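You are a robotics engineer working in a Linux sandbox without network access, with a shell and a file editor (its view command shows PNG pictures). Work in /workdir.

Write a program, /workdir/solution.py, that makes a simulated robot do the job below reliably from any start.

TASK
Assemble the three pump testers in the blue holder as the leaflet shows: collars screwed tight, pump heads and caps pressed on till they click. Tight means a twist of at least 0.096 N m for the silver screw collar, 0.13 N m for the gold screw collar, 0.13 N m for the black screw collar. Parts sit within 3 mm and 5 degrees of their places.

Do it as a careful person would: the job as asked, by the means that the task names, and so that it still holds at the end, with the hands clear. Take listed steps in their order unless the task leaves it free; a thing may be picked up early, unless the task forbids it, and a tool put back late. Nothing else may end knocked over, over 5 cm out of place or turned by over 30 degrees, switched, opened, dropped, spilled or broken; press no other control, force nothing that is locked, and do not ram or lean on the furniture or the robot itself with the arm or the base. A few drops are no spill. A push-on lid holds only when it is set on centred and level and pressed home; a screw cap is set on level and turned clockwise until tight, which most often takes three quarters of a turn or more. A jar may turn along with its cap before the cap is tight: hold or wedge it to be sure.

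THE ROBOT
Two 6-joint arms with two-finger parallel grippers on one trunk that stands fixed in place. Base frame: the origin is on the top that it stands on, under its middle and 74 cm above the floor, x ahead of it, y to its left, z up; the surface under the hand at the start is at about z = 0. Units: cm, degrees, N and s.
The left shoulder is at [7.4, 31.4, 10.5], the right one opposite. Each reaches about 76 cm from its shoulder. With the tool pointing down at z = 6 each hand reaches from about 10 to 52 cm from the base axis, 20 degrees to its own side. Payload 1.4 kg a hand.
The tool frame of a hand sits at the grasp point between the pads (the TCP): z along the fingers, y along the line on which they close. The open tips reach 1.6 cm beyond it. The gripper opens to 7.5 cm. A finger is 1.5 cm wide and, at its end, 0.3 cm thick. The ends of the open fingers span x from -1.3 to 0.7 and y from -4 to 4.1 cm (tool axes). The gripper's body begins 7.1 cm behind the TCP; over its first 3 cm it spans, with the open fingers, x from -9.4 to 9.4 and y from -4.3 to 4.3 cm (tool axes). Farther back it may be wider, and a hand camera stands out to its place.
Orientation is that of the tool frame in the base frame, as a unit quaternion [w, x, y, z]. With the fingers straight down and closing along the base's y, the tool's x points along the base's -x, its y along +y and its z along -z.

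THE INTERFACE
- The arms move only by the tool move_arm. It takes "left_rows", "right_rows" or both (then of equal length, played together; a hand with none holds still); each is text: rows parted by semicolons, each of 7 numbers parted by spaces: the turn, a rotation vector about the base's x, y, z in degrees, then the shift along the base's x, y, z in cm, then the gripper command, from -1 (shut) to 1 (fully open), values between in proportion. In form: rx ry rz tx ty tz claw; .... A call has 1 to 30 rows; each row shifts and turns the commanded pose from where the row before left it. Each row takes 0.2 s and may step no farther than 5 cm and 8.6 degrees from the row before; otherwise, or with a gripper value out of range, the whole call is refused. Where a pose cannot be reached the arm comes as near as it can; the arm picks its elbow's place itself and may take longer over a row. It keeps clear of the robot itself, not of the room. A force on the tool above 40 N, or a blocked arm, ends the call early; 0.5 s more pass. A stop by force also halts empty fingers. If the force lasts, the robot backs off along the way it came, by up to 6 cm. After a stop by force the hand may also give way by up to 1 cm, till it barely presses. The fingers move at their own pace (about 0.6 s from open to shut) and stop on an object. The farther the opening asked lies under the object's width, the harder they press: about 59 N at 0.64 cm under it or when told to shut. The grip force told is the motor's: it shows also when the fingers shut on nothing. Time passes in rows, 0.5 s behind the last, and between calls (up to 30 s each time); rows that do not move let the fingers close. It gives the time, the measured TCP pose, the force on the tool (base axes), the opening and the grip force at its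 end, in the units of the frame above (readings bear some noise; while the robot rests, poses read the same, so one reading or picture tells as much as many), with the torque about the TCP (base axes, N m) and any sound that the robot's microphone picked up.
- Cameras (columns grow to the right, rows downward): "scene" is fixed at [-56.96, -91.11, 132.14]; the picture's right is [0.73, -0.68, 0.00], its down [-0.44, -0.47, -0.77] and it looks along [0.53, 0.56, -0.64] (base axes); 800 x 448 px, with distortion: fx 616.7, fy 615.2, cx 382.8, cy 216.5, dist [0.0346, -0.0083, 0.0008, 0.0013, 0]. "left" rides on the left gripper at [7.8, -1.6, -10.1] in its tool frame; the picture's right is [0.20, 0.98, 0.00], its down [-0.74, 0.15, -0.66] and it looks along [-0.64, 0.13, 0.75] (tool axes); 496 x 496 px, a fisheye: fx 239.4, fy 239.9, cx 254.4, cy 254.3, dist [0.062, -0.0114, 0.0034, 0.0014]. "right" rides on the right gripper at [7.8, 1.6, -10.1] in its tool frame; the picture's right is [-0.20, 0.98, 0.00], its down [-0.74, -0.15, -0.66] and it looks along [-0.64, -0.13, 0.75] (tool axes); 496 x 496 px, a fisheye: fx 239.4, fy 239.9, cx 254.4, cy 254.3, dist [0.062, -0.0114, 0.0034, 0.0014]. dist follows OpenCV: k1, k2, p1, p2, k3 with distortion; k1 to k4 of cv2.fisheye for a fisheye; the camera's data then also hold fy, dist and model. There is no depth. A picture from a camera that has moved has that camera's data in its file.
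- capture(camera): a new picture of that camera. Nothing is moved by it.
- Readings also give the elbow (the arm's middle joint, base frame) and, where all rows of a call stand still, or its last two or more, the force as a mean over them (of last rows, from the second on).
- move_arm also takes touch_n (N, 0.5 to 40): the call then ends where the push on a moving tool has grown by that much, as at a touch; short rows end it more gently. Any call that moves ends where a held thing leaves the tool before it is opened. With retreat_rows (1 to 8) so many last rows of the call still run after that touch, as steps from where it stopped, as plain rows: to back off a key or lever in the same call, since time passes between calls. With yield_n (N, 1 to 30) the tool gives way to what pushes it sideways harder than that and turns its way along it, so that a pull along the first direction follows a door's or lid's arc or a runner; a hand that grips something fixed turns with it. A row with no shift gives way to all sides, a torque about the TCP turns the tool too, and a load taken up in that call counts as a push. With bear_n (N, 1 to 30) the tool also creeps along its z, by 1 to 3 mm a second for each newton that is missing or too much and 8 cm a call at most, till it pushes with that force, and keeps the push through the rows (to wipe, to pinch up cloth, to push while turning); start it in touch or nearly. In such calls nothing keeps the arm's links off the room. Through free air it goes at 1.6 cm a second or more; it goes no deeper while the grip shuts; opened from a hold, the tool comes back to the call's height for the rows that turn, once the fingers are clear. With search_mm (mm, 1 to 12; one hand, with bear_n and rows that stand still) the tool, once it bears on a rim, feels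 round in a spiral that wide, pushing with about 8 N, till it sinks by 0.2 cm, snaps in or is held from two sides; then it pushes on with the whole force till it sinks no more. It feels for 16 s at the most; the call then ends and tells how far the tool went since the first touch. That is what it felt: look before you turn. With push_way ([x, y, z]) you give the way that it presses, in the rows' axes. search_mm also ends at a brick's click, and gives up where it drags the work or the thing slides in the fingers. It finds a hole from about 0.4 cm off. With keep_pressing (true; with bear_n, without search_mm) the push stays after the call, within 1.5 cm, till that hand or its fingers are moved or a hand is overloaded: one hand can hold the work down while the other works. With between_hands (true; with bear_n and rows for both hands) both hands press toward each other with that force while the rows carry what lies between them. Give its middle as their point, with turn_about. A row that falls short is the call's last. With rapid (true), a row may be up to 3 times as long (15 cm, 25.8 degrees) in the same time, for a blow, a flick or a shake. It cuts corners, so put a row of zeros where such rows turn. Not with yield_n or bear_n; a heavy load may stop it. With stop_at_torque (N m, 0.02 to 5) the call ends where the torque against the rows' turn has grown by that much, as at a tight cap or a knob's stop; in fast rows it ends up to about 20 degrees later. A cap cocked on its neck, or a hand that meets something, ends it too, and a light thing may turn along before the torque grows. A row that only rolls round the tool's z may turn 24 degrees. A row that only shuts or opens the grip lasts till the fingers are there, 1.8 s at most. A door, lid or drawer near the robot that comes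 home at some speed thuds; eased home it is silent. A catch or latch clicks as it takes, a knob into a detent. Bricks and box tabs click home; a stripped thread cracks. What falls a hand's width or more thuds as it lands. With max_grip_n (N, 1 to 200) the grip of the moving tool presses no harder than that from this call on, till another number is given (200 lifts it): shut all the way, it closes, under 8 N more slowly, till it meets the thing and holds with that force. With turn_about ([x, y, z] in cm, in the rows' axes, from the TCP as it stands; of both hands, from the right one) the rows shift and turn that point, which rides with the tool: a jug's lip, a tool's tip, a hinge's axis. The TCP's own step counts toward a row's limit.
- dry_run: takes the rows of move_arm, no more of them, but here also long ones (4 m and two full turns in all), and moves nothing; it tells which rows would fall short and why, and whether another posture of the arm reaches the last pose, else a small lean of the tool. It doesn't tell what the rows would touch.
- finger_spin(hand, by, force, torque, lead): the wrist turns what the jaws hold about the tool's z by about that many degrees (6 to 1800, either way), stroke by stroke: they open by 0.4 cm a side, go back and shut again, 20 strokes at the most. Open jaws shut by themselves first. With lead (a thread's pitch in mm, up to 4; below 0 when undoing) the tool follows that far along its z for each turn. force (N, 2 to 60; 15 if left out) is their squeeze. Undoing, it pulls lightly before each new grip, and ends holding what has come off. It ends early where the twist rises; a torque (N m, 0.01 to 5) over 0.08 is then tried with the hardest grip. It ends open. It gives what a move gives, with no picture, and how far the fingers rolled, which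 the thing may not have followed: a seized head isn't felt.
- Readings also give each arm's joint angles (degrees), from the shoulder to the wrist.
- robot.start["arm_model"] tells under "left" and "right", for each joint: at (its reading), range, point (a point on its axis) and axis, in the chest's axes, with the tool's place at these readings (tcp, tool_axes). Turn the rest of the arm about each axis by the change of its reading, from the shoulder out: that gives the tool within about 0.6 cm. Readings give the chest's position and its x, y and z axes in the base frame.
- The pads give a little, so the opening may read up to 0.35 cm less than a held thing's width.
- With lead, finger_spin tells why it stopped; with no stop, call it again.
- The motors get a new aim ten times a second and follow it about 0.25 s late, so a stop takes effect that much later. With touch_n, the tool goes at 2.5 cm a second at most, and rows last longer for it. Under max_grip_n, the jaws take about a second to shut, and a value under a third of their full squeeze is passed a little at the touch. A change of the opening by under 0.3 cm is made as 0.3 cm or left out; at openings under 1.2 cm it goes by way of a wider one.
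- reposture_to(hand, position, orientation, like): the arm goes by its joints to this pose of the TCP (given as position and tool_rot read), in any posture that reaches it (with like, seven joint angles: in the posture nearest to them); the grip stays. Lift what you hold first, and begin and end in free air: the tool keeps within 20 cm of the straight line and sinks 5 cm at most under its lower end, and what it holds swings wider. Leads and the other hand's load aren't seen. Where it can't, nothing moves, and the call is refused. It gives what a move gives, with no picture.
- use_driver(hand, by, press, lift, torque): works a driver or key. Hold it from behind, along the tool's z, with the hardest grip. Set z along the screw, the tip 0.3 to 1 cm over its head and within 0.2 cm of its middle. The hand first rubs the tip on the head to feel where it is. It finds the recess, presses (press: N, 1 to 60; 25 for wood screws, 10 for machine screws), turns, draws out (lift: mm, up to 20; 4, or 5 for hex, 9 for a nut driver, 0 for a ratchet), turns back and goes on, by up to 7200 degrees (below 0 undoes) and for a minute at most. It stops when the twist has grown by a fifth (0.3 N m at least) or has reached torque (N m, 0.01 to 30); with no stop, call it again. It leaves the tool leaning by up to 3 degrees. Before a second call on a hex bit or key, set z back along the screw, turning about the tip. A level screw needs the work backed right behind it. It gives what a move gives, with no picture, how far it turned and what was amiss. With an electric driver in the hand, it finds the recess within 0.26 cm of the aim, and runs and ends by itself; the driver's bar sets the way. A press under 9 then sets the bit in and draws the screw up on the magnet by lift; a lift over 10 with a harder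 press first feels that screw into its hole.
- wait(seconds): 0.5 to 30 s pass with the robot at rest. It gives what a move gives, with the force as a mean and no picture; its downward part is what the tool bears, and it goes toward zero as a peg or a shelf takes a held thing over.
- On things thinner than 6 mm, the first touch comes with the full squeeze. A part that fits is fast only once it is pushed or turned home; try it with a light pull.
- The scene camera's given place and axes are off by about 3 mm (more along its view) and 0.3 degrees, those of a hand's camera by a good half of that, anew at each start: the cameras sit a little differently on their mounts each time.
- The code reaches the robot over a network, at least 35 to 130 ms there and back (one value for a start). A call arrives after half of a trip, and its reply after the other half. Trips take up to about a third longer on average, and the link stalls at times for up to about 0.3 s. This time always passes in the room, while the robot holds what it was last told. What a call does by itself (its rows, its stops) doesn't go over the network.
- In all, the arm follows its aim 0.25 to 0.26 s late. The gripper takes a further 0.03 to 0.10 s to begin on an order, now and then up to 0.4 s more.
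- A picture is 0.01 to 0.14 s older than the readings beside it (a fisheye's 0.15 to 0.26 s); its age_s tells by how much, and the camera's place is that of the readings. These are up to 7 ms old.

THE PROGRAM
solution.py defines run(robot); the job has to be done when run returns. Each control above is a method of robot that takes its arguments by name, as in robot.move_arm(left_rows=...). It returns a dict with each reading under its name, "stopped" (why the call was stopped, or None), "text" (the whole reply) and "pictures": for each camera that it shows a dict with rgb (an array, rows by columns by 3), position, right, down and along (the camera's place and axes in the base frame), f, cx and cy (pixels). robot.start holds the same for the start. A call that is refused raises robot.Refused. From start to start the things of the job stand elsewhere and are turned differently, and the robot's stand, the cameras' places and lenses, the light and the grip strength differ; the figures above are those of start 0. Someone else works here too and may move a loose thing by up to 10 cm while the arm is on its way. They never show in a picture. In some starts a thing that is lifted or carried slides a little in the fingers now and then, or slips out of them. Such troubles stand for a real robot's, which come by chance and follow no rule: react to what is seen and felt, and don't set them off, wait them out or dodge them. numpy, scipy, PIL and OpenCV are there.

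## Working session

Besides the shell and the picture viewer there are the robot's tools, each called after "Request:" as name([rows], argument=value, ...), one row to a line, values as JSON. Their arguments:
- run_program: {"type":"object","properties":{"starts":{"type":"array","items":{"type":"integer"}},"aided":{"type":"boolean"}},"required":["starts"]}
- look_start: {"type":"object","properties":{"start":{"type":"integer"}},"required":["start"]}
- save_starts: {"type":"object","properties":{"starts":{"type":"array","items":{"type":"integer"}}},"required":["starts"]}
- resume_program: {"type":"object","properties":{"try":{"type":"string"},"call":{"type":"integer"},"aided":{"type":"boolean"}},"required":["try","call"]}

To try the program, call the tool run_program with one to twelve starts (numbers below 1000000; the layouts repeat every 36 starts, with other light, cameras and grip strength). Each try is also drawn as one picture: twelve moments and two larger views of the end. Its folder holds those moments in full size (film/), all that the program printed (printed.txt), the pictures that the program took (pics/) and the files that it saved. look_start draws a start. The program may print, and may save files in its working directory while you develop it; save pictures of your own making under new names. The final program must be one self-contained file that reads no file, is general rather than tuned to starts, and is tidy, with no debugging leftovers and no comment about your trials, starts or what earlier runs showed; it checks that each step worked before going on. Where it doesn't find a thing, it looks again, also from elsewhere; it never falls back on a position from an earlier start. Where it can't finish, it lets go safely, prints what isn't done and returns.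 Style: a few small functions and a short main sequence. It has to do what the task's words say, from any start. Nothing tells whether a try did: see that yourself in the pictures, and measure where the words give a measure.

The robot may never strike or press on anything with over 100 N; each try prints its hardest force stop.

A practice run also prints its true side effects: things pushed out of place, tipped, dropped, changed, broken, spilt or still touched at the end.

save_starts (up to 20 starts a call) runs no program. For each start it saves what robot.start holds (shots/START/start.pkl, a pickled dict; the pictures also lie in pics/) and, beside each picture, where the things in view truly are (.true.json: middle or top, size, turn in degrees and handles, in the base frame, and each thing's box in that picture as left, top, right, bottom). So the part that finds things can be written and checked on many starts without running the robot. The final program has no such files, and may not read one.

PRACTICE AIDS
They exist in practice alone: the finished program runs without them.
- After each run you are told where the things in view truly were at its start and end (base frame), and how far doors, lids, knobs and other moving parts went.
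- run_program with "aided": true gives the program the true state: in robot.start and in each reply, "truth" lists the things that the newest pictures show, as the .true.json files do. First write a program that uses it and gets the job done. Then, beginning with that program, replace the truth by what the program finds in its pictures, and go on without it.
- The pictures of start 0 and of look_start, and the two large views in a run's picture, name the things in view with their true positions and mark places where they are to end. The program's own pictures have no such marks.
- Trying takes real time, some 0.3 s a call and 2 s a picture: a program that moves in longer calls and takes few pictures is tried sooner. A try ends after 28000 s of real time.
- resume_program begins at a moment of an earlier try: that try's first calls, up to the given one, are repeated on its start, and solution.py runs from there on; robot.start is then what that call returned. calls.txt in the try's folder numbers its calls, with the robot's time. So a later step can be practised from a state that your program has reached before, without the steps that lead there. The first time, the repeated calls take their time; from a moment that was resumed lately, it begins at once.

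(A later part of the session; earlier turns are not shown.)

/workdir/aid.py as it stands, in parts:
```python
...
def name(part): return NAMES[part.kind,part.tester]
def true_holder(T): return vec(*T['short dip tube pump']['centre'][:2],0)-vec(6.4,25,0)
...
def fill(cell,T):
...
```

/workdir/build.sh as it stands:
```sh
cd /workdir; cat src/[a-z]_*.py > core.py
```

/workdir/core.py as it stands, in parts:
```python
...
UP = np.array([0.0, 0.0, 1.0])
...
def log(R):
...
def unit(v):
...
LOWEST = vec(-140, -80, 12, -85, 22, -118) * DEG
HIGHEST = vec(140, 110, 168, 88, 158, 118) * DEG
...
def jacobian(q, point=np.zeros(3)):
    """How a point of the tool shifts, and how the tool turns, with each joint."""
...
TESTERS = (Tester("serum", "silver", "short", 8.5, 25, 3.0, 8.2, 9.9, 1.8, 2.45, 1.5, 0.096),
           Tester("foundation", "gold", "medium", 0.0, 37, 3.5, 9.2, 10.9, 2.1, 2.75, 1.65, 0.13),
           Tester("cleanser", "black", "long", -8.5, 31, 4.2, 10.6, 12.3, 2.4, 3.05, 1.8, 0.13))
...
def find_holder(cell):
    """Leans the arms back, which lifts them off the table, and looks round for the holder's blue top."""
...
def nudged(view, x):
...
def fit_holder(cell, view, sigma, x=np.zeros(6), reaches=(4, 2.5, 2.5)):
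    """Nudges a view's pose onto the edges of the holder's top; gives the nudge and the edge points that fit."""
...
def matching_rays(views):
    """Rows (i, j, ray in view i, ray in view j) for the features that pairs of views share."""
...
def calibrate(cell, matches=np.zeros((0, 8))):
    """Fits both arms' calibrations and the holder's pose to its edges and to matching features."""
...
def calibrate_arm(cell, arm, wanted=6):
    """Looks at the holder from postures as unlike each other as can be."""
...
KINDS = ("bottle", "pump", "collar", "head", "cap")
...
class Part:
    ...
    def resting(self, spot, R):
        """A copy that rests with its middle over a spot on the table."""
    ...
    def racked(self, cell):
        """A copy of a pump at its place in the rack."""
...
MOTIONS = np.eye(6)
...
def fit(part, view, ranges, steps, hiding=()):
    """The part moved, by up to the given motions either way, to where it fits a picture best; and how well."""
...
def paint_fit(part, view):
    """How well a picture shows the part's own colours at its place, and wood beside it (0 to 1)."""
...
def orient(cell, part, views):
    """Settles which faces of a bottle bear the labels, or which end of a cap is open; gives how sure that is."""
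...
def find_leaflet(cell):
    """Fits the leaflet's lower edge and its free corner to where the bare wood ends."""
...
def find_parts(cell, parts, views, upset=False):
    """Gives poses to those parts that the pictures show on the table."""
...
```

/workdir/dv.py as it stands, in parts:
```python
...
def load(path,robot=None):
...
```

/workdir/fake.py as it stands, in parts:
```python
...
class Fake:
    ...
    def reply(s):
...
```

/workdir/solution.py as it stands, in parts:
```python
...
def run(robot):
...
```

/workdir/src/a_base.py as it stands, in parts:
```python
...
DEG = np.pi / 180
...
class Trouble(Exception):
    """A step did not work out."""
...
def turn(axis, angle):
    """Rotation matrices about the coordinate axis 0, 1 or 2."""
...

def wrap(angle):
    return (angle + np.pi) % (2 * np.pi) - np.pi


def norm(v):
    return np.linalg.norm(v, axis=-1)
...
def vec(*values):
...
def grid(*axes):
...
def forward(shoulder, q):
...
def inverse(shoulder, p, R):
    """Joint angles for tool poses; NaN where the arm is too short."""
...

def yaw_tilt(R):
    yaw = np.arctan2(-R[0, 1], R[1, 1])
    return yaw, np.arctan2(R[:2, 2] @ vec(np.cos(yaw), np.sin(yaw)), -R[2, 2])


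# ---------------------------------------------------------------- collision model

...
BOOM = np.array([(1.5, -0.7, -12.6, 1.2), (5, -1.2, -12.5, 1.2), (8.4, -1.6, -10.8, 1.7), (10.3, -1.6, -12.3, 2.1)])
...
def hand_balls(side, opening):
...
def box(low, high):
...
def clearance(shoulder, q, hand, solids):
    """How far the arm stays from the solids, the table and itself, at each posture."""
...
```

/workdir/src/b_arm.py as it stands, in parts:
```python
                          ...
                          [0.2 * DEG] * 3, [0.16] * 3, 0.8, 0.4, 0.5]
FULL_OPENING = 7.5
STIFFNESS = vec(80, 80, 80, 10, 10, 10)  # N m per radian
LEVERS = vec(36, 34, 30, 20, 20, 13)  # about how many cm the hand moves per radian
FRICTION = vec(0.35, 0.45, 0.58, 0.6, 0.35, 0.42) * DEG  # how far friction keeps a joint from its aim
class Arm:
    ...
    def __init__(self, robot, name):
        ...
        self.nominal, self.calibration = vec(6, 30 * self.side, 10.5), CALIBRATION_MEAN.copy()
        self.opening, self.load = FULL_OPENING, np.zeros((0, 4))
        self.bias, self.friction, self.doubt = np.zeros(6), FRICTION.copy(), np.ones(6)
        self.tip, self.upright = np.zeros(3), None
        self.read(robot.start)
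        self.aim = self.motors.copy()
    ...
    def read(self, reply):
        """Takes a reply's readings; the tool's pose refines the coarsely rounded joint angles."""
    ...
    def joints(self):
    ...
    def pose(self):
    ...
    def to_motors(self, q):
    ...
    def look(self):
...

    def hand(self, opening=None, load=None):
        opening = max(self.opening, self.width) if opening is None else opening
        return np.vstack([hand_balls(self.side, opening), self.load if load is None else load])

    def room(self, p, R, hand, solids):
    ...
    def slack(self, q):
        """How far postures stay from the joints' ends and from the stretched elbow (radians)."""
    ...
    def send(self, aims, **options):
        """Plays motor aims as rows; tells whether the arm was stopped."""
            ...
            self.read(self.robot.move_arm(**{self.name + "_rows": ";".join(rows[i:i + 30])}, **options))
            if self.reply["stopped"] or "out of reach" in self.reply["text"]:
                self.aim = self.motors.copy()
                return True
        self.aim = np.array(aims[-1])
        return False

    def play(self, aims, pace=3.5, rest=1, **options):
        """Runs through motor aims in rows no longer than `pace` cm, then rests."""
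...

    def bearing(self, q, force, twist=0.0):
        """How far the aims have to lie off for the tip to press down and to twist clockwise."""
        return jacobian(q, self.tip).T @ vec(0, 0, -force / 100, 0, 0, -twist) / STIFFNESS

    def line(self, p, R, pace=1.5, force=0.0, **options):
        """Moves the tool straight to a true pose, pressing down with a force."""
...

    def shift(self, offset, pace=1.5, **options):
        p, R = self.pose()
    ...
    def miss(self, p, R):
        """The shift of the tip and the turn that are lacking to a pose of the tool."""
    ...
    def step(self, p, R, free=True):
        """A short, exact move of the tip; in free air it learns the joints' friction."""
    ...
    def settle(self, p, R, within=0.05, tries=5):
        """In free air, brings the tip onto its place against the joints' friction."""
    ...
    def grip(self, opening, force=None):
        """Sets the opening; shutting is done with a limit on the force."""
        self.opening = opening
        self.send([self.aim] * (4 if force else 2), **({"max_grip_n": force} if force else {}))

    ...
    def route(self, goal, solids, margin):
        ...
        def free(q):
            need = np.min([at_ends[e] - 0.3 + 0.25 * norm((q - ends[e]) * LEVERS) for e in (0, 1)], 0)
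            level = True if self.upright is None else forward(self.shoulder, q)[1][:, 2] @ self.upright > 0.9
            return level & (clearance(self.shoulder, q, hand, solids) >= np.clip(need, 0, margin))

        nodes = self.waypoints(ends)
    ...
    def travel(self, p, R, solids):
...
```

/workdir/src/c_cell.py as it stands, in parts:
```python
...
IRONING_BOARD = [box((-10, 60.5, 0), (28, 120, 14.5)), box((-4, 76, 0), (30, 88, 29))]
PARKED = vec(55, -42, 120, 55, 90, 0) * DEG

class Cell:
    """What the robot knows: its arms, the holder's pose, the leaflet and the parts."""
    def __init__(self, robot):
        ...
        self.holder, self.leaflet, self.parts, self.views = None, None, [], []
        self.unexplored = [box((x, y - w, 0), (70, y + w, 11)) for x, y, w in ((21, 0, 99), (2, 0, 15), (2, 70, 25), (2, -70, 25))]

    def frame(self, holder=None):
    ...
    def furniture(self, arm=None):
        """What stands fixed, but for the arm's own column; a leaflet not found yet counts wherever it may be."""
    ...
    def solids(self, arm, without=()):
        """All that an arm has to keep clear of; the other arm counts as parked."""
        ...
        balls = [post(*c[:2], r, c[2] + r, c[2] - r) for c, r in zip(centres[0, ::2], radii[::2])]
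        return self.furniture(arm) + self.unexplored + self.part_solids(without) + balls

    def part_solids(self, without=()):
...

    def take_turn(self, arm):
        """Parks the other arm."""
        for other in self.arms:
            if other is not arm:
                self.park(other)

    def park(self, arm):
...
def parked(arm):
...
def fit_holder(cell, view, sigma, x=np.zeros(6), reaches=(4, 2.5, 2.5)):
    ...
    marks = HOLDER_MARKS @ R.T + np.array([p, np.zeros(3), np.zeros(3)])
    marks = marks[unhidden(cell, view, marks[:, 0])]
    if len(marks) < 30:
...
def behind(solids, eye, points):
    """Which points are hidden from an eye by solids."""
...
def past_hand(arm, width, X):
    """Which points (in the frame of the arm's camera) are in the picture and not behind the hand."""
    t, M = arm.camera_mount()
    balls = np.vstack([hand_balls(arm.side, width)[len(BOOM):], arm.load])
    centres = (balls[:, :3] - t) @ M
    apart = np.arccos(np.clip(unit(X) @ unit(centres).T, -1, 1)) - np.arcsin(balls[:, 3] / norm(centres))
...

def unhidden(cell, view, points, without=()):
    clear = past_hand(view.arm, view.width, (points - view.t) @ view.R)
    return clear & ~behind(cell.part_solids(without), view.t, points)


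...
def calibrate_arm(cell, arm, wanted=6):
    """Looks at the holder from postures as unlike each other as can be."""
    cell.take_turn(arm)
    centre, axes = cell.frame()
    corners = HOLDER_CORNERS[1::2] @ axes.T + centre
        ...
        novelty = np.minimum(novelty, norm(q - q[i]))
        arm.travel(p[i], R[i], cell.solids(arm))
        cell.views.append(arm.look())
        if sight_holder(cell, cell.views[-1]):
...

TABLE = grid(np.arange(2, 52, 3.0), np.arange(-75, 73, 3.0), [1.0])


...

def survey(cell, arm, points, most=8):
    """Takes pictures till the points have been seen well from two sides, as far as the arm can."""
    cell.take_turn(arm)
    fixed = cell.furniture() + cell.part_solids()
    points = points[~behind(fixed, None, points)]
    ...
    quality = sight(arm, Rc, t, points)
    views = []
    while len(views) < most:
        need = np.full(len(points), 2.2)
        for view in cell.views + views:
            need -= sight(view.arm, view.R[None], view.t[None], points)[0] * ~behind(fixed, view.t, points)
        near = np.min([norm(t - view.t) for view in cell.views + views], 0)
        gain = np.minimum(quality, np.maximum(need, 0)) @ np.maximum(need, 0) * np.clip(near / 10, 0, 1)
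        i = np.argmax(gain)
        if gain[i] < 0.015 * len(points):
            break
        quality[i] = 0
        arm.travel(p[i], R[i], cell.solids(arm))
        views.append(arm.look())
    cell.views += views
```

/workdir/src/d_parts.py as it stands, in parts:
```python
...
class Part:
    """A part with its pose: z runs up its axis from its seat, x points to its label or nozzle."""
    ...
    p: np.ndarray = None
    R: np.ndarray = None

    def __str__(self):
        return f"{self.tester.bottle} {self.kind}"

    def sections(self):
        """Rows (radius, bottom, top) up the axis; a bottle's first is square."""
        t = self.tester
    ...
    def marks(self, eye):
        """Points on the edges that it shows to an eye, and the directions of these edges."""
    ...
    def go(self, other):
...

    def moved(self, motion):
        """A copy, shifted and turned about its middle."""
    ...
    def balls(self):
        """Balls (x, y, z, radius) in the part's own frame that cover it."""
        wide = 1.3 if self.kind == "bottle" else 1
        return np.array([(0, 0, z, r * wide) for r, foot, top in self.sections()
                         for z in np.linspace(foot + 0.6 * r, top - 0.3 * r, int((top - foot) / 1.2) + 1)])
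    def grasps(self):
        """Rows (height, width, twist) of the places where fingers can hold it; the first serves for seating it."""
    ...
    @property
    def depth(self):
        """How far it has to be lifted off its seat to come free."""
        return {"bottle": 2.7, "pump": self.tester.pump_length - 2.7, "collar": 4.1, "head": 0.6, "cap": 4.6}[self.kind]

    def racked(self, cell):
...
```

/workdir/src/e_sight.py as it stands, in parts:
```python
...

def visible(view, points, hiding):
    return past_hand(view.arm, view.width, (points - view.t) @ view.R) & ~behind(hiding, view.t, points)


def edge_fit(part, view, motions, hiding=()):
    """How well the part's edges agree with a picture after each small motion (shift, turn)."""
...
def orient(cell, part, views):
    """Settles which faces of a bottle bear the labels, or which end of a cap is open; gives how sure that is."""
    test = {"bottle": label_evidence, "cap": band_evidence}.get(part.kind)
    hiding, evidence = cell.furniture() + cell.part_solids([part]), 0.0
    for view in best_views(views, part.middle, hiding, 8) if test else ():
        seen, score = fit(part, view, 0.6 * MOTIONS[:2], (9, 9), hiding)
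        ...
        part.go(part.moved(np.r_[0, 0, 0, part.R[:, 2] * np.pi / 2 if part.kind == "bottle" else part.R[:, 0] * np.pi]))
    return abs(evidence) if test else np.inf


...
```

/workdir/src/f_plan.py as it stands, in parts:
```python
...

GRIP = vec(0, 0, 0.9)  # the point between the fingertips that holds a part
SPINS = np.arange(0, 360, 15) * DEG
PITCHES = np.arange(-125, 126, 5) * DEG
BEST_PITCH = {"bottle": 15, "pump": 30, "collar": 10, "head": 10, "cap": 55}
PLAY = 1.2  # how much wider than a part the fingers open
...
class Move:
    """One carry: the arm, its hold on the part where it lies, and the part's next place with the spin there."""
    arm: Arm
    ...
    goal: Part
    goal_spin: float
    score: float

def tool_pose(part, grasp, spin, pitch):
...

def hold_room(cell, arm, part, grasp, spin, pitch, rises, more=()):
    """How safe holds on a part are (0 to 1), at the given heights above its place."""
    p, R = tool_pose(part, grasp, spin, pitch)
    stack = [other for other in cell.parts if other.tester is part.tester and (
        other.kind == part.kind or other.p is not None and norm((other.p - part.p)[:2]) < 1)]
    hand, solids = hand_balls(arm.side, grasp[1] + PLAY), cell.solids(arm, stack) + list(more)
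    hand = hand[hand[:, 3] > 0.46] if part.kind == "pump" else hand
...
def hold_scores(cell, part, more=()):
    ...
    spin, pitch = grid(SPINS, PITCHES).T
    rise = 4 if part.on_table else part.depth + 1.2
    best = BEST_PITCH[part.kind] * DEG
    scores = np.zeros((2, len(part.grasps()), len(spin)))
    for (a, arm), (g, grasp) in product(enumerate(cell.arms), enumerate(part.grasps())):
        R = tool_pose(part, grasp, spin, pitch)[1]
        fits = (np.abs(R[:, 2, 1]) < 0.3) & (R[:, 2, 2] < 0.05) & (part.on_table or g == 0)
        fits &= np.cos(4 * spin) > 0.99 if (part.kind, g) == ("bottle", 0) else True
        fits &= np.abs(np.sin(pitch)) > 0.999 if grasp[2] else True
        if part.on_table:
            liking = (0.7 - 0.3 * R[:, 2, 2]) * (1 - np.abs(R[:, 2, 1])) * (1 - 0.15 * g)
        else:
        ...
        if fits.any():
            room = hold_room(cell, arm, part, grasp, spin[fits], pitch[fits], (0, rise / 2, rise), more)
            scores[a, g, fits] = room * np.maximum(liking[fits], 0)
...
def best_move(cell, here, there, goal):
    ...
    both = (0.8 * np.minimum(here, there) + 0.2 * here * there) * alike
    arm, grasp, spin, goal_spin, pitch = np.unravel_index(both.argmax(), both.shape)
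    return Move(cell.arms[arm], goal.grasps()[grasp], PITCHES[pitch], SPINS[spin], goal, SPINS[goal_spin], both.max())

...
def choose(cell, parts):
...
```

```bash
cd /workdir; cp -r src src_old1; python - <<'E'
import re
def sub(f,a,b,n=1):
    s=open(f).read(); assert s.count(a)>=1,(f,a); open(f,'w').write(s.replace(a,b) if n==0 else s.replace(a,b,n))
A,B,C,D,E,F=['src/'+n for n in ('a_base.py','b_arm.py','c_cell.py','d_parts.py','e_sight.py','f_plan.py')]
sub(A,'''def yaw_tilt(R):
    yaw = np.arctan2(-R[0, 1], R[1, 1])
    return yaw, np.arctan2(R[:2, 2] @ vec(np.cos(yaw), np.sin(yaw)), -R[2, 2])


''','')
sub(A,'''def wrap(angle):
    return (angle + np.pi) % (2 * np.pi) - np.pi


''','')
sub(B,'FULL_OPENING = 7.5\n','FULL_OPENING = 7.5\nGRIP = vec(0, 0, 0.9)  # the point between the fingertips that holds a part\n')
sub(B,'''        self.opening, self.load = FULL_OPENING, np.zeros((0, 4))
''','''        self.opening, self.part, self.held, self.held_width = FULL_OPENING, None, None, 0.0
''')
sub(B,'''        self.tip, self.upright = np.zeros(3), None
''','')
sub(B,'''    def hand(self, opening=None, load=None):
        opening = max(self.opening, self.width) if opening is None else opening
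        return np.vstack([hand_balls(self.side, opening), self.load if load is None else load])
''','''    def hold(self, part):
        """Notes how a part sits in the fingers now; `held` is a copy of it in the tool's frame."""
        p, R = self.pose()
        self.part, self.held, self.held_width = part, part.placed(-p @ R, R.T), self.width

    @property
    def tip(self):
        return self.held.p if self.part else GRIP

    def hand(self):
        return np.vstack([hand_balls(self.side, max(self.opening, self.width))] + ([self.held.balls()] if self.part else []))
''')
sub(B,'''            if self.reply["stopped"] or "out of reach" in self.reply["text"]:
                self.aim = self.motors.copy()
                return True
        self.aim = np.array(aims[-1])
        return False
''','''            if stopped := bool(self.reply["stopped"] or "out of reach" in self.reply["text"]):
                break
        self.aim = np.array(self.motors if stopped else aims[-1])
        if part := self.part:
            part.go(self.held.placed(*self.pose()))
            if self.width < self.held_width - 0.4:
                self.part = None
                raise part.lost("slipped out of the fingers", fell=True)
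        return stopped
''')
sub(B,'''        self.opening = opening
        self.send(''','''        self.opening, self.part = opening, None if opening else self.part
        self.send(''')
sub(B,'''            need = np.min([at_ends[e] - 0.3 + 0.25 * norm((q - ends[e]) * LEVERS) for e in (0, 1)], 0)
            level = True if self.upright is None else forward(self.shoulder, q)[1][:, 2] @ self.upright > 0.9
            return level & (clearance(self.shoulder, q, hand, solids) >= np.clip(need, 0, margin))
''','''            need = [np.maximum(room - 0.3 + 0.25 * norm((q - end) * LEVERS), min(room - 0.05, 0)) for end, room in zip(ends, at_ends)]
            return (upright(q) > lowest) & (clearance(self.shoulder, q, hand, solids) >= np.minimum(np.minimum(*need), margin))

        def upright(q):
            full = self.part and self.part.kind == "bottle"
            return forward(self.shoulder, q)[1][:, 2] @ self.held.R[:, 2] if full else np.ones(len(q))

        lowest = upright(ends).min() - 0.1
''')
sub(B,'''        lowest = upright(ends).min() - 0.1

''','''        lowest = upright(ends).min() - 0.1
''')
sub(C,'''        self.unexplored = [box((x, y - w, 0), (70, y + w, 11)) for x, y, w in ((21, 0, 99), (2, 0, 15), (2, 70, 25), (2, -70, 25))]
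''','''        self.unknown_height = 11  # how high things whose place is not known may stand on the table
''')
sub(C,'''        return self.furniture(arm) + self.unexplored + self.part_solids(without) + balls
''','''        unknown = [box((x, y - w, 0), (70, y + w, self.unknown_height)) for x, y, w in TABLE_PATCHES if self.unknown_height]
        return self.furniture(arm) + unknown + self.part_solids([arm.part, *without]) + balls
''')
sub(C,'PARKED = ','TABLE_PATCHES = (21, 0, 99), (2, 0, 15), (2, 70, 25), (2, -70, 25)  # near edge, middle and half width\nPARKED = ')
sub(C,'''    balls = np.vstack([hand_balls(arm.side, width)[len(BOOM):], arm.load])
''','''    balls = hand_balls(arm.side, width)[len(BOOM):]
''')
sub(C,'''    marks = marks[unhidden(cell, view, marks[:, 0])]''','''    marks = marks[visible(view, marks[:, 0], cell.part_solids())]''')
sub(C,'''def unhidden(cell, view, points, without=()):
    clear = past_hand(view.arm, view.width, (points - view.t) @ view.R)
    return clear & ~behind(cell.part_solids(without), view.t, points)
''','''def visible(view, points, hiding):
    return past_hand(view.arm, view.width, (points - view.t) @ view.R) & ~behind(hiding, view.t, points)
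''')
sub(E,'''def visible(view, points, hiding):
    return past_hand(view.arm, view.width, (points - view.t) @ view.R) & ~behind(hiding, view.t, points)


''','')
sub(C,'''TABLE = grid(np.arange(2, 52, 3.0), np.arange(-75, 73, 3.0), [1.0])
''','''def table_points(cell, arm):
    """Points all over the arm's half of the table."""
    points = grid(np.arange(2, 52, 3.0), cell.holder[1] + np.arange(-57, 56, 3.0), [1.0])
    return points[points[:, 1] * arm.side > -4]
''')
sub(C,'''def survey(cell, arm, points, most=8):
    """Takes pictures till the points have been seen well from two sides, as far as the arm can."""
    cell.take_turn(arm)
''','''def survey(cell, arm, points, views):
    """Adds to the views till they show the points well from two sides, as far as the arm can."""
''')
sub(C,'''    views = []
    while len(views) < most:
        need = np.full(len(points), 2.2)
        for view in cell.views + views:
''','''    for _ in range(8 if len(p) else 0):
        need = np.full(len(points), 2.2)
        for view in views:
''')
sub(C,'''        near = np.min([norm(t - view.t) for view in cell.views + views], 0)
        gain = np.minimum(quality, np.maximum(need, 0)) @ np.maximum(need, 0) * np.clip(near / 10, 0, 1)
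''','''        apart = np.min([norm(t - view.t) for view in views], 0, initial=10) / 10
        gain = np.minimum(quality, np.maximum(need, 0)) @ np.maximum(need, 0) * apart
''')
sub(C,'''        quality[i] = 0
        arm.travel(p[i], R[i], cell.solids(arm))
        views.append(arm.look())
    cell.views += views
''','''        quality[i] = 0
        cell.go(arm, p[i], R[i])
        views.append(arm.look())
''')
sub(C,'''    def take_turn(self, arm):
        """Parks the other arm."""
        for other in self.arms:
            if other is not arm:
                self.park(other)
''','''    def go(self, arm, p, R):
        """Parks the other arm and takes this one to a pose."""
        self.park(self.arms[arm is self.arms[0]])
        arm.travel(p, R, self.solids(arm))
''')
sub(C,'''    cell.take_turn(arm)
    centre, axes''','''    centre, axes''')
sub(C,'''        arm.travel(p[i], R[i], cell.solids(arm))
        cell.views.append''','''        cell.go(arm, p[i], R[i])
        cell.views.append''')
sub(D,'''    R: np.ndarray = None

''','''    R: np.ndarray = None
    sureness: float = 0.0  # how sure it is which way the labels or the open end face
    last_seen: np.ndarray = None
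    fell: bool = False
    done: bool = False

''')
sub(D,'''    def moved(self, motion):''','''    def lost(self, why, fell=False):
        """Forgets its pose; gives the trouble to raise."""
        self.last_seen, self.fell, self.sureness, self.p = self.middle, fell, 0.0, None
        return Trouble(f"the {self} {why}")

    def placed(self, p, R):
        """A copy, taken from one frame into another."""
        return Part(self.kind, self.tester, p + R @ self.p, R @ self.R)

    def moved(self, motion):''')
sub(D,'''        """Balls (x, y, z, radius) in the part's own frame that cover it."""
        wide = 1.3 if self.kind == "bottle" else 1
        return np.array([(0, 0, z, r * wide) for r, foot, top in self.sections()''','''        """Balls (x, y, z, radius) that cover it."""
        wide = 1.3 if self.kind == "bottle" else 1
        return np.array([(*self.p + self.R[:, 2] * z, r * wide) for r, foot, top in self.sections()''')
sub(D,'''    def depth(self):
        """How far it has to be lifted off its seat to come free."""
        return {"bottle": 2.7, "pump": self.tester.pump_length - 2.7, "collar": 4.1, "head": 0.6, "cap": 4.6}[self.kind]
''','''    def rise(self):
        """How far above this place it is clear of what holds it."""
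        seated = {"bottle": 5, "pump": self.tester.pump_length - 1.2, "collar": 5.3, "head": 2.4, "cap": 5.8}[self.kind]
        return 4 if self.on_table and self.kind != "bottle" else seated
''')
sub(E,'''is open; gives how sure that is."""''','''is open."""''')
sub(E,'''cell.part_solids([part]), 0.0
''','''cell.part_solids([part]), min(part.sureness, 1.5)
''')
sub(E,'''    return abs(evidence) if test else np.inf
''','''    part.sureness = abs(evidence)
''')
sub(F,'GRIP = vec(0, 0, 0.9)  # the point between the fingertips that holds a part\n','')
sub(F,"and the part's next place with the spin there.","and the part's next place.")
sub(F,'    goal_spin: float\n','')
sub(F,'''def hold_room(cell, arm, part, grasp, spin, pitch, rises, more=()):
    """How safe holds on a part are (0 to 1), at the given heights above its place."""
    p, R = tool_pose(part, grasp, spin, pitch)
''','''def hold_room(cell, arm, part, p, R, width, rise, more=()):
    """How safe tool poses on a part are (0 to 1), from its place up to a height above it."""
    rises = 0, rise / 2, rise
''')
sub(F,'hand_balls(arm.side, grasp[1] + PLAY)','hand_balls(arm.side, width + PLAY)')
sub(F,'''    rise = 4 if part.on_table else part.depth + 1.2
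''','')
sub(F,'''        R = tool_pose(part, grasp, spin, pitch)[1]
''','''        p, R = tool_pose(part, grasp, spin, pitch)
''')
sub(F,'''hold_room(cell, arm, part, grasp, spin[fits], pitch[fits], (0, rise / 2, rise), more)''','''hold_room(cell, arm, part, p[fits], R[fits], grasp[1], part.rise, more)''')
sub(F,'arm, grasp, spin, goal_spin, pitch = ','arm, grasp, spin, _, pitch = ')
sub(F,'goal, SPINS[goal_spin], both.max()','goal, both.max()')
E
cat >> src/f_plan.py <<'E'


def placing(cell, arm, goal):
    """The best way for the arm to bring the part that it holds to a goal: its score, and the goal spun to suit."""
    spun = goal.R @ turn(2, SPINS[::12] if goal.kind == "bottle" else SPINS)
    R = spun @ arm.held.R.T
    p = goal.p - R @ arm.held.p
    way = np.nan_to_num(norm(inverse(arm.shoulder, p, R) - arm.joints()))
    scores = hold_room(cell, arm, goal, p, R, arm.width, goal.rise) * (1 - 0.04 * way) * (1 - np.abs(R[:, 2, 1]))
    return scores.max(), Part(goal.kind, goal.tester, goal.p, spun[scores.argmax()])


def screwing_arc(cell, collar):
    """The arm that can turn a collar farthest in one stroke, with the spins from its start to its end."""
    spins, arcs = np.arange(360, -360, -5) * DEG, []
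    p, R = tool_pose(collar, collar.grasps()[0], spins, 0)
    for arm in cell.arms:
        free = hold_room(cell, arm, collar, p, R, collar.tester.collar, 4) > 0.55
        runs = np.split(np.arange(len(spins)), np.flatnonzero(np.diff(free)) + 1)
        near = np.abs(arm.joints() - parked(arm)).max() > 8 * DEG
        arcs += [(len(run) + 12 * near, arm, spins[run]) for run in runs if free[run[0]] and len(run) > 8]
    if not arcs:
        raise Trouble(f"no room to turn the {collar}")
    return max(arcs, key=lambda arc: arc[0])[1:]
E
sh build.sh; cat > z2.py <<'E'
import time,core,sys,aid,os,dv
from fake import *
from truth import truth
for i in range(36):
    r=Fake(i); cell=Cell(r); T=dv.load(f'cells/{i}.pkl')[1] if os.path.exists(f'cells/{i}.pkl') else truth(i)
    if 'short dip tube pump' not in T: print(i,'no truth'); continue
    cell.holder=aid.true_holder(T); aid.fill(cell,T); cell.unknown_height=0
    for a in cell.arms: a.motors=parked(a)
    for p in cell.parts[:9]: p.go(p.seated(cell))
    out=[]
    for p in cell.parts[6:9]:
        a,s=screwing_arc(cell,p); out.append(f'{a.name[0]} {s[0]/DEG:.0f} {(s[0]-s[-1])/DEG:.0f}')
    print(i,cell.holder[:2].round(),out)
E
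python z2.py
```

```text
Traceback (most recent call last):
  File "/workdir/z2.py", line 12, in <module>
    a,s=screwing_arc(cell,p); out.append(f'{a.name[0]} {s[0]/DEG:.0f} {(s[0]-s[-1])/DEG:.0f}')
        ~~~~~~~~~~~~^^^^^^^^
  File "/workdir/core.py", line 1377, in screwing_arc
    raise Trouble(f"no room to turn the {collar}")
core.Trouble: no room to turn the cleanser collar
```

```bash
cd /workdir; cat > z2.py <<'E'
import time,core,sys,aid,os,dv
from fake import *
from truth import truth
for i in range(36):
    r=Fake(i); cell=Cell(r); T=dv.load(f'cells/{i}.pkl')[1] if os.path.exists(f'cells/{i}.pkl') else truth(i)
    if 'short dip tube pump' not in T: print(i,'no truth'); continue
    cell.holder=aid.true_holder(T); aid.fill(cell,T); cell.unknown_height=0
    for a in cell.arms: a.motors=parked(a)
    for p in cell.parts[:9]: p.go(p.seated(cell))
    print(i,cell.holder[:2].round(),cell.leaflet)
    for c in cell.parts[6:9]:
        spins=np.arange(360,0,-10)*DEG
        p,R=tool_pose(c,c.grasps()[0],spins,0)
        print('   ',*[''.join(str(min(int(x*10),9)) if x>0 else '.' for x in hold_room(cell,a,c,p,R,c.tester.collar,4)) for a in cell.arms])
    if i>8: break
E
python z2.py
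```

```text
0 [32. 18.] [ 4.45058481e+01 -1.13350352e+01  3.49065850e-02]
    ......37999996...........999962..... ....................................
    888888889999999............99841.026 ....................................
    ...........334455...........554433.. ....................................
1 [32. 18.] [ 3.79058481e+01 -4.26496483e+00 -3.49065850e-02]
    ......37999996...........999962..... ....................................
    888888889999999............99841.026 ....................................
    ...........334455...........554433.. ....................................
2 [32. 18.] [43.21315647 -4.90242518  0.05235988]
    ......37999996...........999962..... ....................................
    888888889999999............99841.026 ....................................
    ...........334455...........554433.. ....................................
3 [32. 18.] [ 4.40014621e+01 -4.86754310e+00  1.74532925e-02]
    ......37999996...........999962..... ....................................
    888888889999999............99841.026 ....................................
    ...........334455...........554433.. ....................................
4 [32. 18.] [44.7 -8.4  0. ]
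    ......37999996...........999962..... ....................................
    888888889999999............99841.026 ....................................
    ...........334455...........554433.. ....................................
5 [ 32. -22.] [ 44.3 -44.5   0. ]
    .................................... .....26994...........999999999962...
    .................................... ...27999999...........5999999962....
    .................................... 5555666666665...........556666666555
6 [27. 13.] [ 3.97014621e+01 -1.31324569e+01 -1.74532925e-02]
    .....3799999999...........89972..... ....................................
    99999999999999998...........99988999 ....................................
    ............334455...........554433. ....................................
7 [ 32. -22.] [ 4.16014621e+01 -4.85675431e+01  1.74532925e-02]
    .................................... .....26994...........999999999962...
    .................................... ...27999999...........5999999962....
    .................................... 5555666666665...........556666666555
8 [32. -2.] [ 44.5 -23.4   0. ]
    ..034455567789999...........399630.. ....................................
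    .................................... ....3445...........3543.............
    .................................... ..3344555...........3554433.........
9 [ 32. -12.] [ 4.45058481e+01 -3.35350352e+01  3.49065850e-02]
    .................................... ..024789............98765543........
    .................................... ....26999............9998877766641..
    .................................... 55555666666...........66666655555555
```

```bash
cd /workdir; cat > z2.py <<'E'
import time,core,sys,aid,os,dv
from fake import *
from truth import truth
for i in (0,5,8,9):
    r=Fake(i); cell=Cell(r); T=dv.load(f'cells/{i}.pkl')[1] if os.path.exists(f'cells/{i}.pkl') else truth(i)
    cell.holder=aid.true_holder(T); aid.fill(cell,T); cell.unknown_height=0
    for a in cell.arms: a.motors=parked(a)
    for p in cell.parts[:9]: p.go(p.seated(cell))
    print(i,cell.holder[:2].round(),cell.leaflet)
    for c in cell.parts[6:9:2]:
      for pitch in (-20,-10,0,10,20,30):
        spins=np.arange(360,0,-10)*DEG
        p,R=tool_pose(c,c.grasps()[0],spins,pitch*DEG)
        print('%4d'%pitch,*[''.join(str(min(int(x*10),9)) if x>0 else '.' for x in hold_room(cell,a,c,p,R,c.tester.collar,rise)) for a in cell.arms for rise in (0.6,5.3)])
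      print()
E
python z2.py
```

```text
0 [32. 18.] [ 4.45058481e+01 -1.13350352e+01  3.49065850e-02]
 -20 .....2..252..68.........999993...... .........42..68.........99996....... .................................... ....................................
 -10 ......25999559..........799981...... .......3579559..........799981...... .................................... ....................................
   0 ......37999996...........999962..... ......37999886...........888962..... .................................... ....................................
  10 9999999999999............49999999999 9999999999754............34689999999 .................................... ....................................
  20 999999999999..............7999999999 99999999995................379999999 .................................... ....................................
  30 999999999994...............209999999 9999999997..................09999999 .................................... ....................................

 -20 ............799993.........697795... ..............5993.........6974..... .....59...........79................ ..................5.................
 -10 ..........5799999...........9999974. ..............369...........853..... ......5...........4................. ....................................
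   0 99999999999999995...........89999999 .................................... .................................... ....................................
  10 9999999999999998.............8999999 899999998753.....................467 .................................... ....................................
  20 999999999999995...............799999 999999999996....................3899 5........................89999999999 ....................................
  30 99999999999996.................89999 999999999999....................3999 98......................999999999999 .........................69999999999

5 [ 32. -22.] [ 44.3 -44.5   0. ]
 -20 .................59...........0..... .................................... ........25..........99999984........ ........25..........99995...........
 -10 ..................4...........3..... .................................... .......299..........49999999984..... .......399..........499974..........
   0 .................................... .................................... .....26994...........999999999962... .....26884...........888887766662...
  10 .................................... .................................... 999999999............499999999999999 999999753.............46899999999999
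  20 ...4899974.......................... .................................... 99999999..............89999999999999 9999994.................799999999999
  30 9999999999998....................... ..999999998......................... 99999995...............0480299999999 999997..................480299999999

 -20 .................................... .................................... ......36999999.........999998....... ..........4799.........9984.........
 -10 .................................... .................................... 44456799999995.........3999994136544 ..........4575.........3764.........
   0 .................................... .................................... 9999999999999...........899999999999 ....................................
  10 .................................... .................................... 999999999999.............99999999999 999999764...................35799999
  20 .................................... .................................... 999999999985.............37999999999 999999984...................37999999
  30 .................................... .................................... 99999999993................799999999 999999993....................8999999

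8 [32. -2.] [ 44.5 -23.4   0. ]
 -20 .............69996..........91...... .............38996..........9....... ..................5996.............. ..................59................
 -10 .........57559999...........86...... .............4799...........860..... ......5............995.............. ....................................
   0 ..037999999999999...........399630.. ..........3455667...........376630.. ....467............764.............. ....................................
  10 99999999999999993............9999999 999999999999753................46899 8753..................35789999999999 ....................................
  20 9999999999999997..............999999 99999999999994..................7999 9994..................49999999999999 6........................69999999999
  30 999999999999831...............399999 9999999999998...................6999 9993..................39990299999999 99......................990299999999

 -20 .................87...........93.... ..................3................. ....599998..........999983.......... ......3898..........996.............
 -10 ..................5...........3..... .................................... ..47999993..........99999863........ ......3583..........974.............
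   0 .................................... .................................... 999999999...........3999999999999999 ....................................
  10 .................................... .................................... 999999994............899999999999999 98643....................35789999999
  20 .69999999993........................ .................................... 99999973..............59999999999999 99984....................69999999999
  30 9999999999999......................5 .7999999999......................... 9999993................6999999999999 99994....................89999999999

9 [ 32. -12.] [ 4.45058481e+01 -3.35350352e+01  3.49065850e-02]
 -20 ..............49993..........5...... ................893..........5...... ........2..........999994........... ........2..........9994.............
 -10 ..............6999...........64..... ................37...........65..... ......053..........69999963......... ......153..........6985.............
   0 ...........3568998............998643 .................................... ..024899............9999999999998420 ....3455............5443............
  10 99999999999999864.............357999 ...344443........................... 99999995............7999999999999999 99753..................4689999999999
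  20 999999999999998.................5999 9999999999995......................7 9999996..............799999999999999 99983..................4999999999999
  30 999999999999995..................999 9999999999999.....................69 999996................25990299999999 9999...................3990299999999

 -20 .................................... .................................... .....5999998.........9999995........ ........5898.........9984...........
 -10 .................................... .................................... 34578999999..........399999986...3.3 ........468..........3864...........
   0 .................................... .................................... 99999999998...........99999999999999 ....................................
  10 .................................... .................................... 9999999999.............9999999999999 9999754...................4679999999
  20 .................................... .................................... 9999999984.............4899999999999 9999984...................4899999999
  30 .................................... .................................... 99999998................389999999999 999999....................3999999999
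```

```bash
cd /workdir; python - <<'E'
s=open('src/f_plan.py').read()
s=s[:s.index('\n\ndef screwing_arc')]
s=s.replace('''"collar": 10, "head": 10, "cap": 55}''','''"collar": 15, "head": 15, "cap": 55}''')
s=s.replace('''        fits &= np.abs(np.sin(pitch)) > 0.999 if grasp[2] else True
''','''        fits &= np.abs(np.sin(pitch)) > 0.999 if grasp[2] else True
        fits &= np.abs(pitch - 20 * DEG) < 16 * DEG if part.kind == "collar" and not part.on_table else True
''')
open('src/f_plan.py','w').write(s)
s=open('src/b_arm.py').read()
s=s.replace('''    def shift(self, offset''','''    def orbit(self, axis, p, R, start, end, force=0.0, **options):
        """Takes the tool, from a pose turned by `start`, round an upright axis through a point."""
        T = turn(2, np.linspace(start, end, int(abs(end - start) / (3 * DEG)) + 3))
        q = self.to_motors(inverse(self.shoulder, axis + T @ (p - axis), T @ R))
        lead = np.tanh(np.gradient(q, axis=0) / abs(end - start) * len(q) * 60) * self.friction
        aims = q + self.bias + lead + [self.bearing(posture, force) for posture in q]
        return self.play(np.clip(aims, LOWEST, HIGHEST), 2.5, 0, **options)

    def shift(self, offset''')
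s=s.replace('''    def bearing(self, q, force, twist=0.0):
        """How far the aims have to lie off for the tip to press down and to twist clockwise."""
        return jacobian(q, self.tip).T @ vec(0, 0, -force / 100, 0, 0, -twist) / STIFFNESS
''','''    def bearing(self, q, force):
        """How far the aims have to lie off for the tip to press down."""
        return -force / 100 * jacobian(q, self.tip)[2] / STIFFNESS
''')
open('src/b_arm.py','w').write(s)
E
cat > src/g_skills.py <<'E'


# ---------------------------------------------------------------- taking a part

SQUEEZE = {"bottle": 35, "pump": 20, "collar": 18, "head": 25, "cap": 15}


def locate(cell, part, view):
    """Corrects a part's place from a close picture."""
    hiding = cell.furniture() + cell.part_solids([part])
    reach = 1.5 if part.on_table else 0.7
    ranges, steps = [reach * MOTIONS[0], reach * MOTIONS[1]], [25, 25]
    if part.kind == "bottle" or abs(part.R[2, 2]) < 0.5:
        ranges, steps = ranges + [20 * DEG * MOTIONS[5]], steps + [9]
    seen, score = fit(part, view, ranges, steps, hiding)
    if score + 0.45 * paint_fit(seen, view) < 0.36:
        raise part.lost("is not where it was")
    part.go(seen)
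    orient(cell, part, [view])


def approach(cell, part, move):
    """Brings the open fingers round a part, after a look at it from just above."""
    arm, planned = move.arm, tool_pose(part, move.grasp, move.spin, move.pitch)
    above = UP * min(part.rise, 5)
    arm.opening = move.grasp[1] + PLAY
    cell.go(arm, planned[0] + above, planned[1])
    locate(cell, part, arm.look())
    p, R = tool_pose(part, move.grasp, move.spin, move.pitch)
    if norm(p - planned[0]) > 1.2 or norm(log(R @ planned[1].T)) > 15 * DEG:
        raise Trouble(f"the {part} lies otherwise than thought")
    arm.settle(p + above, R, 0.15)
    arm.line(p + 0.4 * UP, R)
    arm.settle(p, R, 0.08, 3)
    if norm(arm.miss(p, R)[:3]) > 0.4:
        raise Trouble(f"the fingers are held up on their way to the {part}")


def pick(cell, part, move):
    """Grips a part, sees how it sits between the fingers and lifts it clear."""
    arm, rise = move.arm, part.rise
    approach(cell, part, move)
    across = tool_pose(part, move.grasp, move.spin, move.pitch)[1][:, 1]
    arm.grip(0, SQUEEZE[part.kind])
    if not -0.5 < arm.width - move.grasp[1] < 0.2:
        raise Trouble(f"the fingers do not hold the {part}")
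    view = arm.look()
    p, R = arm.pose()
    centred = part.moved(np.r_[R[:, 1] * ((p - part.middle) @ R[:, 1]), np.cross(across, R[:, 1])])
    ranges = [np.r_[0.6 * np.cross(UP, R[:, 1]), 0, 0, 0], np.r_[0.12 * R[:, 1], 0, 0, 0]]
    part.go(fit(centred, view, ranges, (13, 3), cell.furniture())[0])
    arm.hold(part)
    for height in np.arange(rise, 0, -3.5)[::-1]:
        arm.line(p + height * UP, R)


def check_hold(cell, arm, view):
    """Sees whether the part has slid or swung in the fingers, and notes it if so."""
    part, (p, R) = arm.part, arm.pose()
    part.go(arm.held.placed(p, R))
    swing = np.r_[np.cross(R[:, 1], part.middle - p - R @ GRIP), R[:, 1]]
    slide = 2.5 if part.kind == "bottle" else 1.2
    near = fit(part, view, [np.r_[0.08 * R[:, 1], 0, 0, 0], 0.08 * MOTIONS[2], 1.5 * DEG * swing], (3, 3, 3))[1]
    seen, score = fit(part, view, [slide * MOTIONS[2], 24 * DEG * swing], (41, 25))
    if score < 1.15 * near + 0.03:
        return False
    part.go(seen)
    arm.hold(part)
    return True


# ---------------------------------------------------------------- seating a part

# The heights above its seat at which a part catches if it is off centre, and at which it rests if not.
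GATES = {"bottle": (2.7, 0), "pump": (2, 0), "collar": (1.4, 0.6), "head": (0.85, 0.1), "cap": (1.4, 0.1)}
HOPS = sorted(grid(np.arange(-4, 5) * 0.16, np.arange(-2, 3) * 0.16), key=lambda hop: norm(hop * vec(1, 1.6)))[:25]


def as_seen(cell, view, part):
    """A part that is fixed to the holder, moved to where a picture shows the holder to be."""
    nudge, edges = fit_holder(cell, view, np.repeat([0.3 * DEG, 0.2], 3))
    Rc, t = nudged(view, nudge * (len(edges) > 25))
    return Part(part.kind, part.tester, view.t + view.R @ Rc.T @ (part.p - t), part.R)


def carry(cell, arm, goal):
    """Takes the held part over a goal; gives the tool's pose that brings it there."""
    for _ in range(3):
        score, spun = placing(cell, arm, goal)
        if score <= 0:
            raise Trouble(f"no room to put the {goal} down as it is held")
        R = spun.R @ arm.held.R.T
        cell.go(arm, spun.p - R @ arm.held.p + goal.rise * UP, R)
        view = arm.look()
        if not check_hold(cell, arm, view):
            return (spun if goal.on_table else as_seen(cell, view, spun)).p - R @ arm.held.p, R
    raise Trouble(f"the {goal} does not stay still in the fingers")


def sink(arm, p, R, start, end):
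    """Lowers the tip in short steps between two heights above a pose, till it is held up; gives its height."""
    for height in np.linspace(start, end, int((start - end) / 0.35) + 2)[1:]:
        lag = -arm.step(p + height * UP, R, free=False)[2]
        if lag > 0.35:
            break
    return height + lag


def insert(cell, arm, p, R):
    """Lowers the held part into its seat; where it catches, it tries again a little to the side."""
    gate, rest = GATES[arm.part.kind]
    level = unit(np.cross(UP, R[:, 1]))
    arm.settle(p + arm.part.rise * UP, R, 0.12)
    for height in np.arange(gate + 0.6, arm.part.rise - 0.5, 2.5)[::-1]:
        arm.line(p + height * UP, R)
    for k, hop in enumerate(HOPS):
        aim = p + hop @ [level, R[:, 1]]
        arm.settle(aim + (gate + 0.4) * UP, R)
        if sink(arm, aim, R, gate + 0.4, max(gate - 1.3, rest - 0.2)) < max(gate - 0.8, (gate + rest) / 2):
            here = arm.pose()[0]
            arm.line(vec(*here[:2], p[2] + rest), R, force=3)
            if -arm.miss(p, R)[2] < rest + 0.35:
                return
        arm.line(aim + (gate + 0.5) * UP, R)
        if k % 4 == 1 and check_hold(cell, arm, arm.look()):
            break
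    raise Trouble(f"the {arm.part} does not go in")


def press(arm, p, R):
    """Pushes the held part down harder and harder till it clicks."""
    arm.grip(0, 36)
    for force in range(6, 43, 3):
        arm.line(vec(*p[:2], arm.pose()[0][2]), R, force=force)
        if (clicked := "snap" in arm.reply["text"] or "click" in arm.reply["text"]) or arm.reply["stopped"]:
            break
    arm.line(*arm.pose(), force=force / 2 * (not arm.reply["stopped"]))
    if not clicked:
        raise Trouble(f"the {arm.part} does not click")


def stroke(arm, axis, p, R, start, end, twist):
    """Turns the held collar clockwise; gives the angle reached, and whether the collar withstands the twist."""
    angle, firm, wary = start, 0, 0
    while angle > end + DEG and firm < 3:
        ahead = max(angle - (4 if wary else 20) * DEG, end)
        arm.orbit(axis, p, R, angle, ahead, 2.5)
        angle, lag = ahead, (arm.aim - arm.motors)[5] * STIFFNESS[5]
        wary = 6 if min(lag, arm.moment[2]) > 0.17 else max(wary - 1, 0)
        firm += min(lag, arm.moment[2]) > twist
    return angle, firm >= 2


def screw(cell, arm):
    """Turns the held collar, stroke by stroke, till it is tight."""
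    collar, (p, R) = arm.part, arm.pose()
    axis, width = collar.p, arm.width
    angles = np.arange(-240, 241, 5) * DEG
    T = turn(2, angles)
    blocked = angles[hold_room(cell, arm, collar, axis + T @ (p - axis), T @ R, width, 0.6) < 0.4]
    last, first = blocked[blocked < 0].max() + 5 * DEG, blocked[blocked > 0].min() - 5 * DEG
    start, turned = 0.0, 0.0
    while turned < 1300 * DEG and first - last > 30 * DEG:
        end, tight = stroke(arm, axis, p, R, start, last, 0.1 + 1.4 * collar.tester.twist)
        if tight:
            return
        sunk = 0.3 / (2 * np.pi) * np.diff(np.minimum([turned, turned + start - end], 4 * np.pi))[0]
        turned, p = turned + start - end, p - sunk * UP
        arm.grip(width + PLAY)
        arm.orbit(axis, p, R, end, start := first)
        arm.settle(axis + turn(2, first) @ (p - axis), turn(2, first) @ R, 0.08, 3)
        held = arm.held
        arm.grip(0, SQUEEZE["collar"])
        collar.go(held.placed(*arm.pose()))
        arm.hold(collar)
    raise Trouble(f"the {collar} does not get tight")


def release(arm, goal):
    """Eases off, opens the fingers and draws them up off the part."""
    part = arm.part
    arm.line(*arm.pose())
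    arm.grip(arm.width + PLAY)
    part.go(Part(part.kind, part.tester, part.p, part.R) if goal.on_table else goal)
    arm.shift(min(goal.rise, 4) * UP)


def seat(cell, arm):
    """Brings the held part to its seat and fastens it there."""
    part, goal = arm.part, arm.part.seated(cell)
    p, R = carry(cell, arm, goal)
    insert(cell, arm, p, R)
    if part.kind == "collar":
        screw(cell, arm)
    elif part.kind in ("head", "cap"):
        press(arm, p, R)
    release(arm, goal)
    confirm(cell, part, arm.look())
    part.done = True


def confirm(cell, part, view):
    """Checks that a picture shows the part at its seat."""
    ranges = [1.0 * MOTIONS[2], np.r_[0.2 * view.R[:, 0], 0, 0, 0]]
    seen, score = fit(as_seen(cell, view, part), view, ranges, (21, 5), cell.furniture())


def set_down(cell, arm, spot):
    """Stands or lays the held part on the table."""
    part = arm.part
    p, R = carry(cell, arm, spot)
    arm.line(p + 0.9 * UP, R)
    arm.settle(p + 0.6 * UP, R, 0.12)
    sink(arm, p, R, 0.6, -0.8)
    release(arm, spot)
    part.go(part.resting(part.middle, part.R))
E
cat > src/h_main.py <<'E'


# ---------------------------------------------------------------- the job

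def explore(cell):
    """Calibrates both arms on the holder, then finds the leaflet and the parts."""
    find_holder(cell)
    for arm in cell.arms:
        calibrate_arm(cell, arm)
        survey(cell, arm, table_points(cell, arm), cell.views)
    for view in cell.views:
        edges = fit_holder(cell, view, np.repeat([0.5 * DEG, 0.3], 3))[1]
        view.edges = edges if len(edges) > 100 else []
    calibrate(cell, matching_rays(cell.views))
    find_leaflet(cell)
    cell.parts = [Part(kind, tester) for kind in KINDS for tester in TESTERS]
    for part in cell.parts:
        if part.kind == "pump":
            part.go(part.racked(cell))
    find_parts(cell, [part for part in cell.parts if part.p is None], cell.views)
    cell.unknown_height = 0


def search(cell, part):
    """Looks for a lost part, first round where it was and then all over the table."""
    cell.unknown_height = part.tester.height + 0.4 if part.kind == "bottle" else 4
    views = []
    for radius in (13, 25, 200):
        for arm in sorted(cell.arms, key=lambda arm: norm(arm.shoulder - part.last_seen) if part.last_seen is not None else 0):
            points = table_points(cell, arm)
            if part.last_seen is not None:
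                points = points[norm((points - part.last_seen)[:, :2]) < radius]
            if len(points) > 8:
                survey(cell, arm, points, views)
        find_parts(cell, [part], views, part.fell or radius > 13)
        if part.p is not None:
            cell.unknown_height = 0
            return
    raise Trouble(f"the {part} is not to be found")


def back_off(cell):
    """After a trouble: lifts the working hand clear, and puts down what it holds."""
    for arm in cell.arms:
        if np.abs(arm.joints() - parked(arm)).max() < 8 * DEG:
            continue
        if not arm.part and arm.opening == 0:
            arm.grip(arm.width + PLAY)
        p, R = arm.pose()
        rises = np.arange(0.5, arm.part.seated(cell).rise + 1 if arm.part else 5, 0.5)
        rises = rises[arm.slack(inverse(arm.shoulder, p + rises[:, None] * UP, R)) > 0]
        if len(rises):
            arm.shift(rises.max() * UP)
        if arm.part:
            check_hold(cell, arm, arm.look())
            set_down(cell, arm, max(free_spots(cell, arm.part), key=lambda spot: placing(cell, arm, spot)[0]))


def next_move(cell, parts):
    """Makes one carry toward getting the parts of a step seated."""
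    for part in cell.parts:
        if part.p is None:
            search(cell, part)
    early = hemmed_in(cell) if not any(part.done for part in cell.parts) else None
    part, move = early or choose(cell, parts)
    pick(cell, part, move)
    if move.goal.on_table:
        set_down(cell, move.arm, move.goal)
    else:
        seat(cell, move.arm)


def assemble(cell):
    """Works through the leaflet's steps, and tries again where something goes wrong."""
    for kind in KINDS:
        troubled = False
        for _ in range(20):
            if not (parts := [part for part in cell.parts if part.kind == kind and not part.done]):
                break
            try:
                if troubled:
                    back_off(cell)
                troubled = False
                next_move(cell, parts)
            except Trouble as trouble:
                print(f"Trying again: {trouble}.")
                troubled = True
        else:
            raise Trouble(f"too many tries with the {kind}s")


def run(robot):
    cell = Cell(robot)
    try:
        explore(cell)
        assemble(cell)
    except (Trouble, robot.Refused) as trouble:
        print(f"Stopping: {trouble}.")
        back_off(cell)
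    for arm in cell.arms:
        cell.park(arm)
    left = [str(part) for part in cell.parts if not part.done]
    print("Not done: " + ", ".join(left) if left else "All three testers are assembled.")
E
sh build.sh; python -c "import core"; cat src/f_plan.py | sed -n 20,70p
```

```text
def tool_pose(part, grasp, spin, pitch):
    """The tool's pose when it holds a part."""
    R = part.R @ attitude(spin, pitch) @ turn(2, grasp[2])
    return part.p + part.R[:, 2] * grasp[0] - R @ GRIP, R


def hold_room(cell, arm, part, p, R, width, rise, more=()):
    """How safe tool poses on a part are (0 to 1), from its place up to a height above it."""
    rises = 0, rise / 2, rise
    stack = [other for other in cell.parts if other.tester is part.tester and (
        other.kind == part.kind or other.p is not None and norm((other.p - part.p)[:2]) < 1)]
    hand, solids = hand_balls(arm.side, width + PLAY), cell.solids(arm, stack) + list(more)
    hand = hand[hand[:, 3] > 0.46] if part.kind == "pump" else hand
    slack = np.min([arm.slack(inverse(arm.shoulder, p + UP * z, R)) for z in (-0.5, *rises)], 0)
    score = np.minimum(0.3 + slack / (9 * DEG), 1) * (slack > 0)
    for z in rises:
        left = score > 0
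        score[left] = np.minimum(score[left], (arm.room(p[left] + UP * z, R[left], hand, solids) + 0.25) / 1.65)
    return np.maximum(score, 0)


def hold_scores(cell, part, more=()):
    """How good each hold (arm, grasp, spin, pitch) on a part is, for taking it from its place or setting it there."""
    spin, pitch = grid(SPINS, PITCHES).T
    best = BEST_PITCH[part.kind] * DEG
    scores = np.zeros((2, len(part.grasps()), len(spin)))
    for (a, arm), (g, grasp) in product(enumerate(cell.arms), enumerate(part.grasps())):
        p, R = tool_pose(part, grasp, spin, pitch)
        fits = (np.abs(R[:, 2, 1]) < 0.3) & (R[:, 2, 2] < 0.05) & (part.on_table or g == 0)
        fits &= np.cos(4 * spin) > 0.99 if (part.kind, g) == ("bottle", 0) else True
        fits &= np.abs(np.sin(pitch)) > 0.999 if grasp[2] else True
        fits &= np.abs(pitch - 20 * DEG) < 16 * DEG if part.kind == "collar" and not part.on_table else True
        if part.on_table:
            liking = (0.7 - 0.3 * R[:, 2, 2]) * (1 - np.abs(R[:, 2, 1])) * (1 - 0.15 * g)
        else:
            liking = np.maximum(1 - 0.7 * np.abs(pitch - best), 0.6 - 0.4 * np.abs(pitch + best))
        if fits.any():
            room = hold_room(cell, arm, part, p[fits], R[fits], grasp[1], part.rise, more)
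            scores[a, g, fits] = room * np.maximum(liking[fits], 0)
    return scores.reshape(2, -1, len(SPINS), len(PITCHES))


def best_move(cell, here, there, goal):
    """The move with the best hold that suits two places. A standing round part may arrive spun any way."""
    apart = np.subtract.outer(SPINS, SPINS)[..., None]
    alike = np.cos(2 * apart) > 0.99 if goal.kind == "bottle" else np.ones(apart.shape)
    here, there = here[:, :, :, None], there[:, :, None]
    both = (0.8 * np.minimum(here, there) + 0.2 * here * there) * alike
    arm, grasp, spin, _, pitch = np.unravel_index(both.argmax(), both.shape)
```

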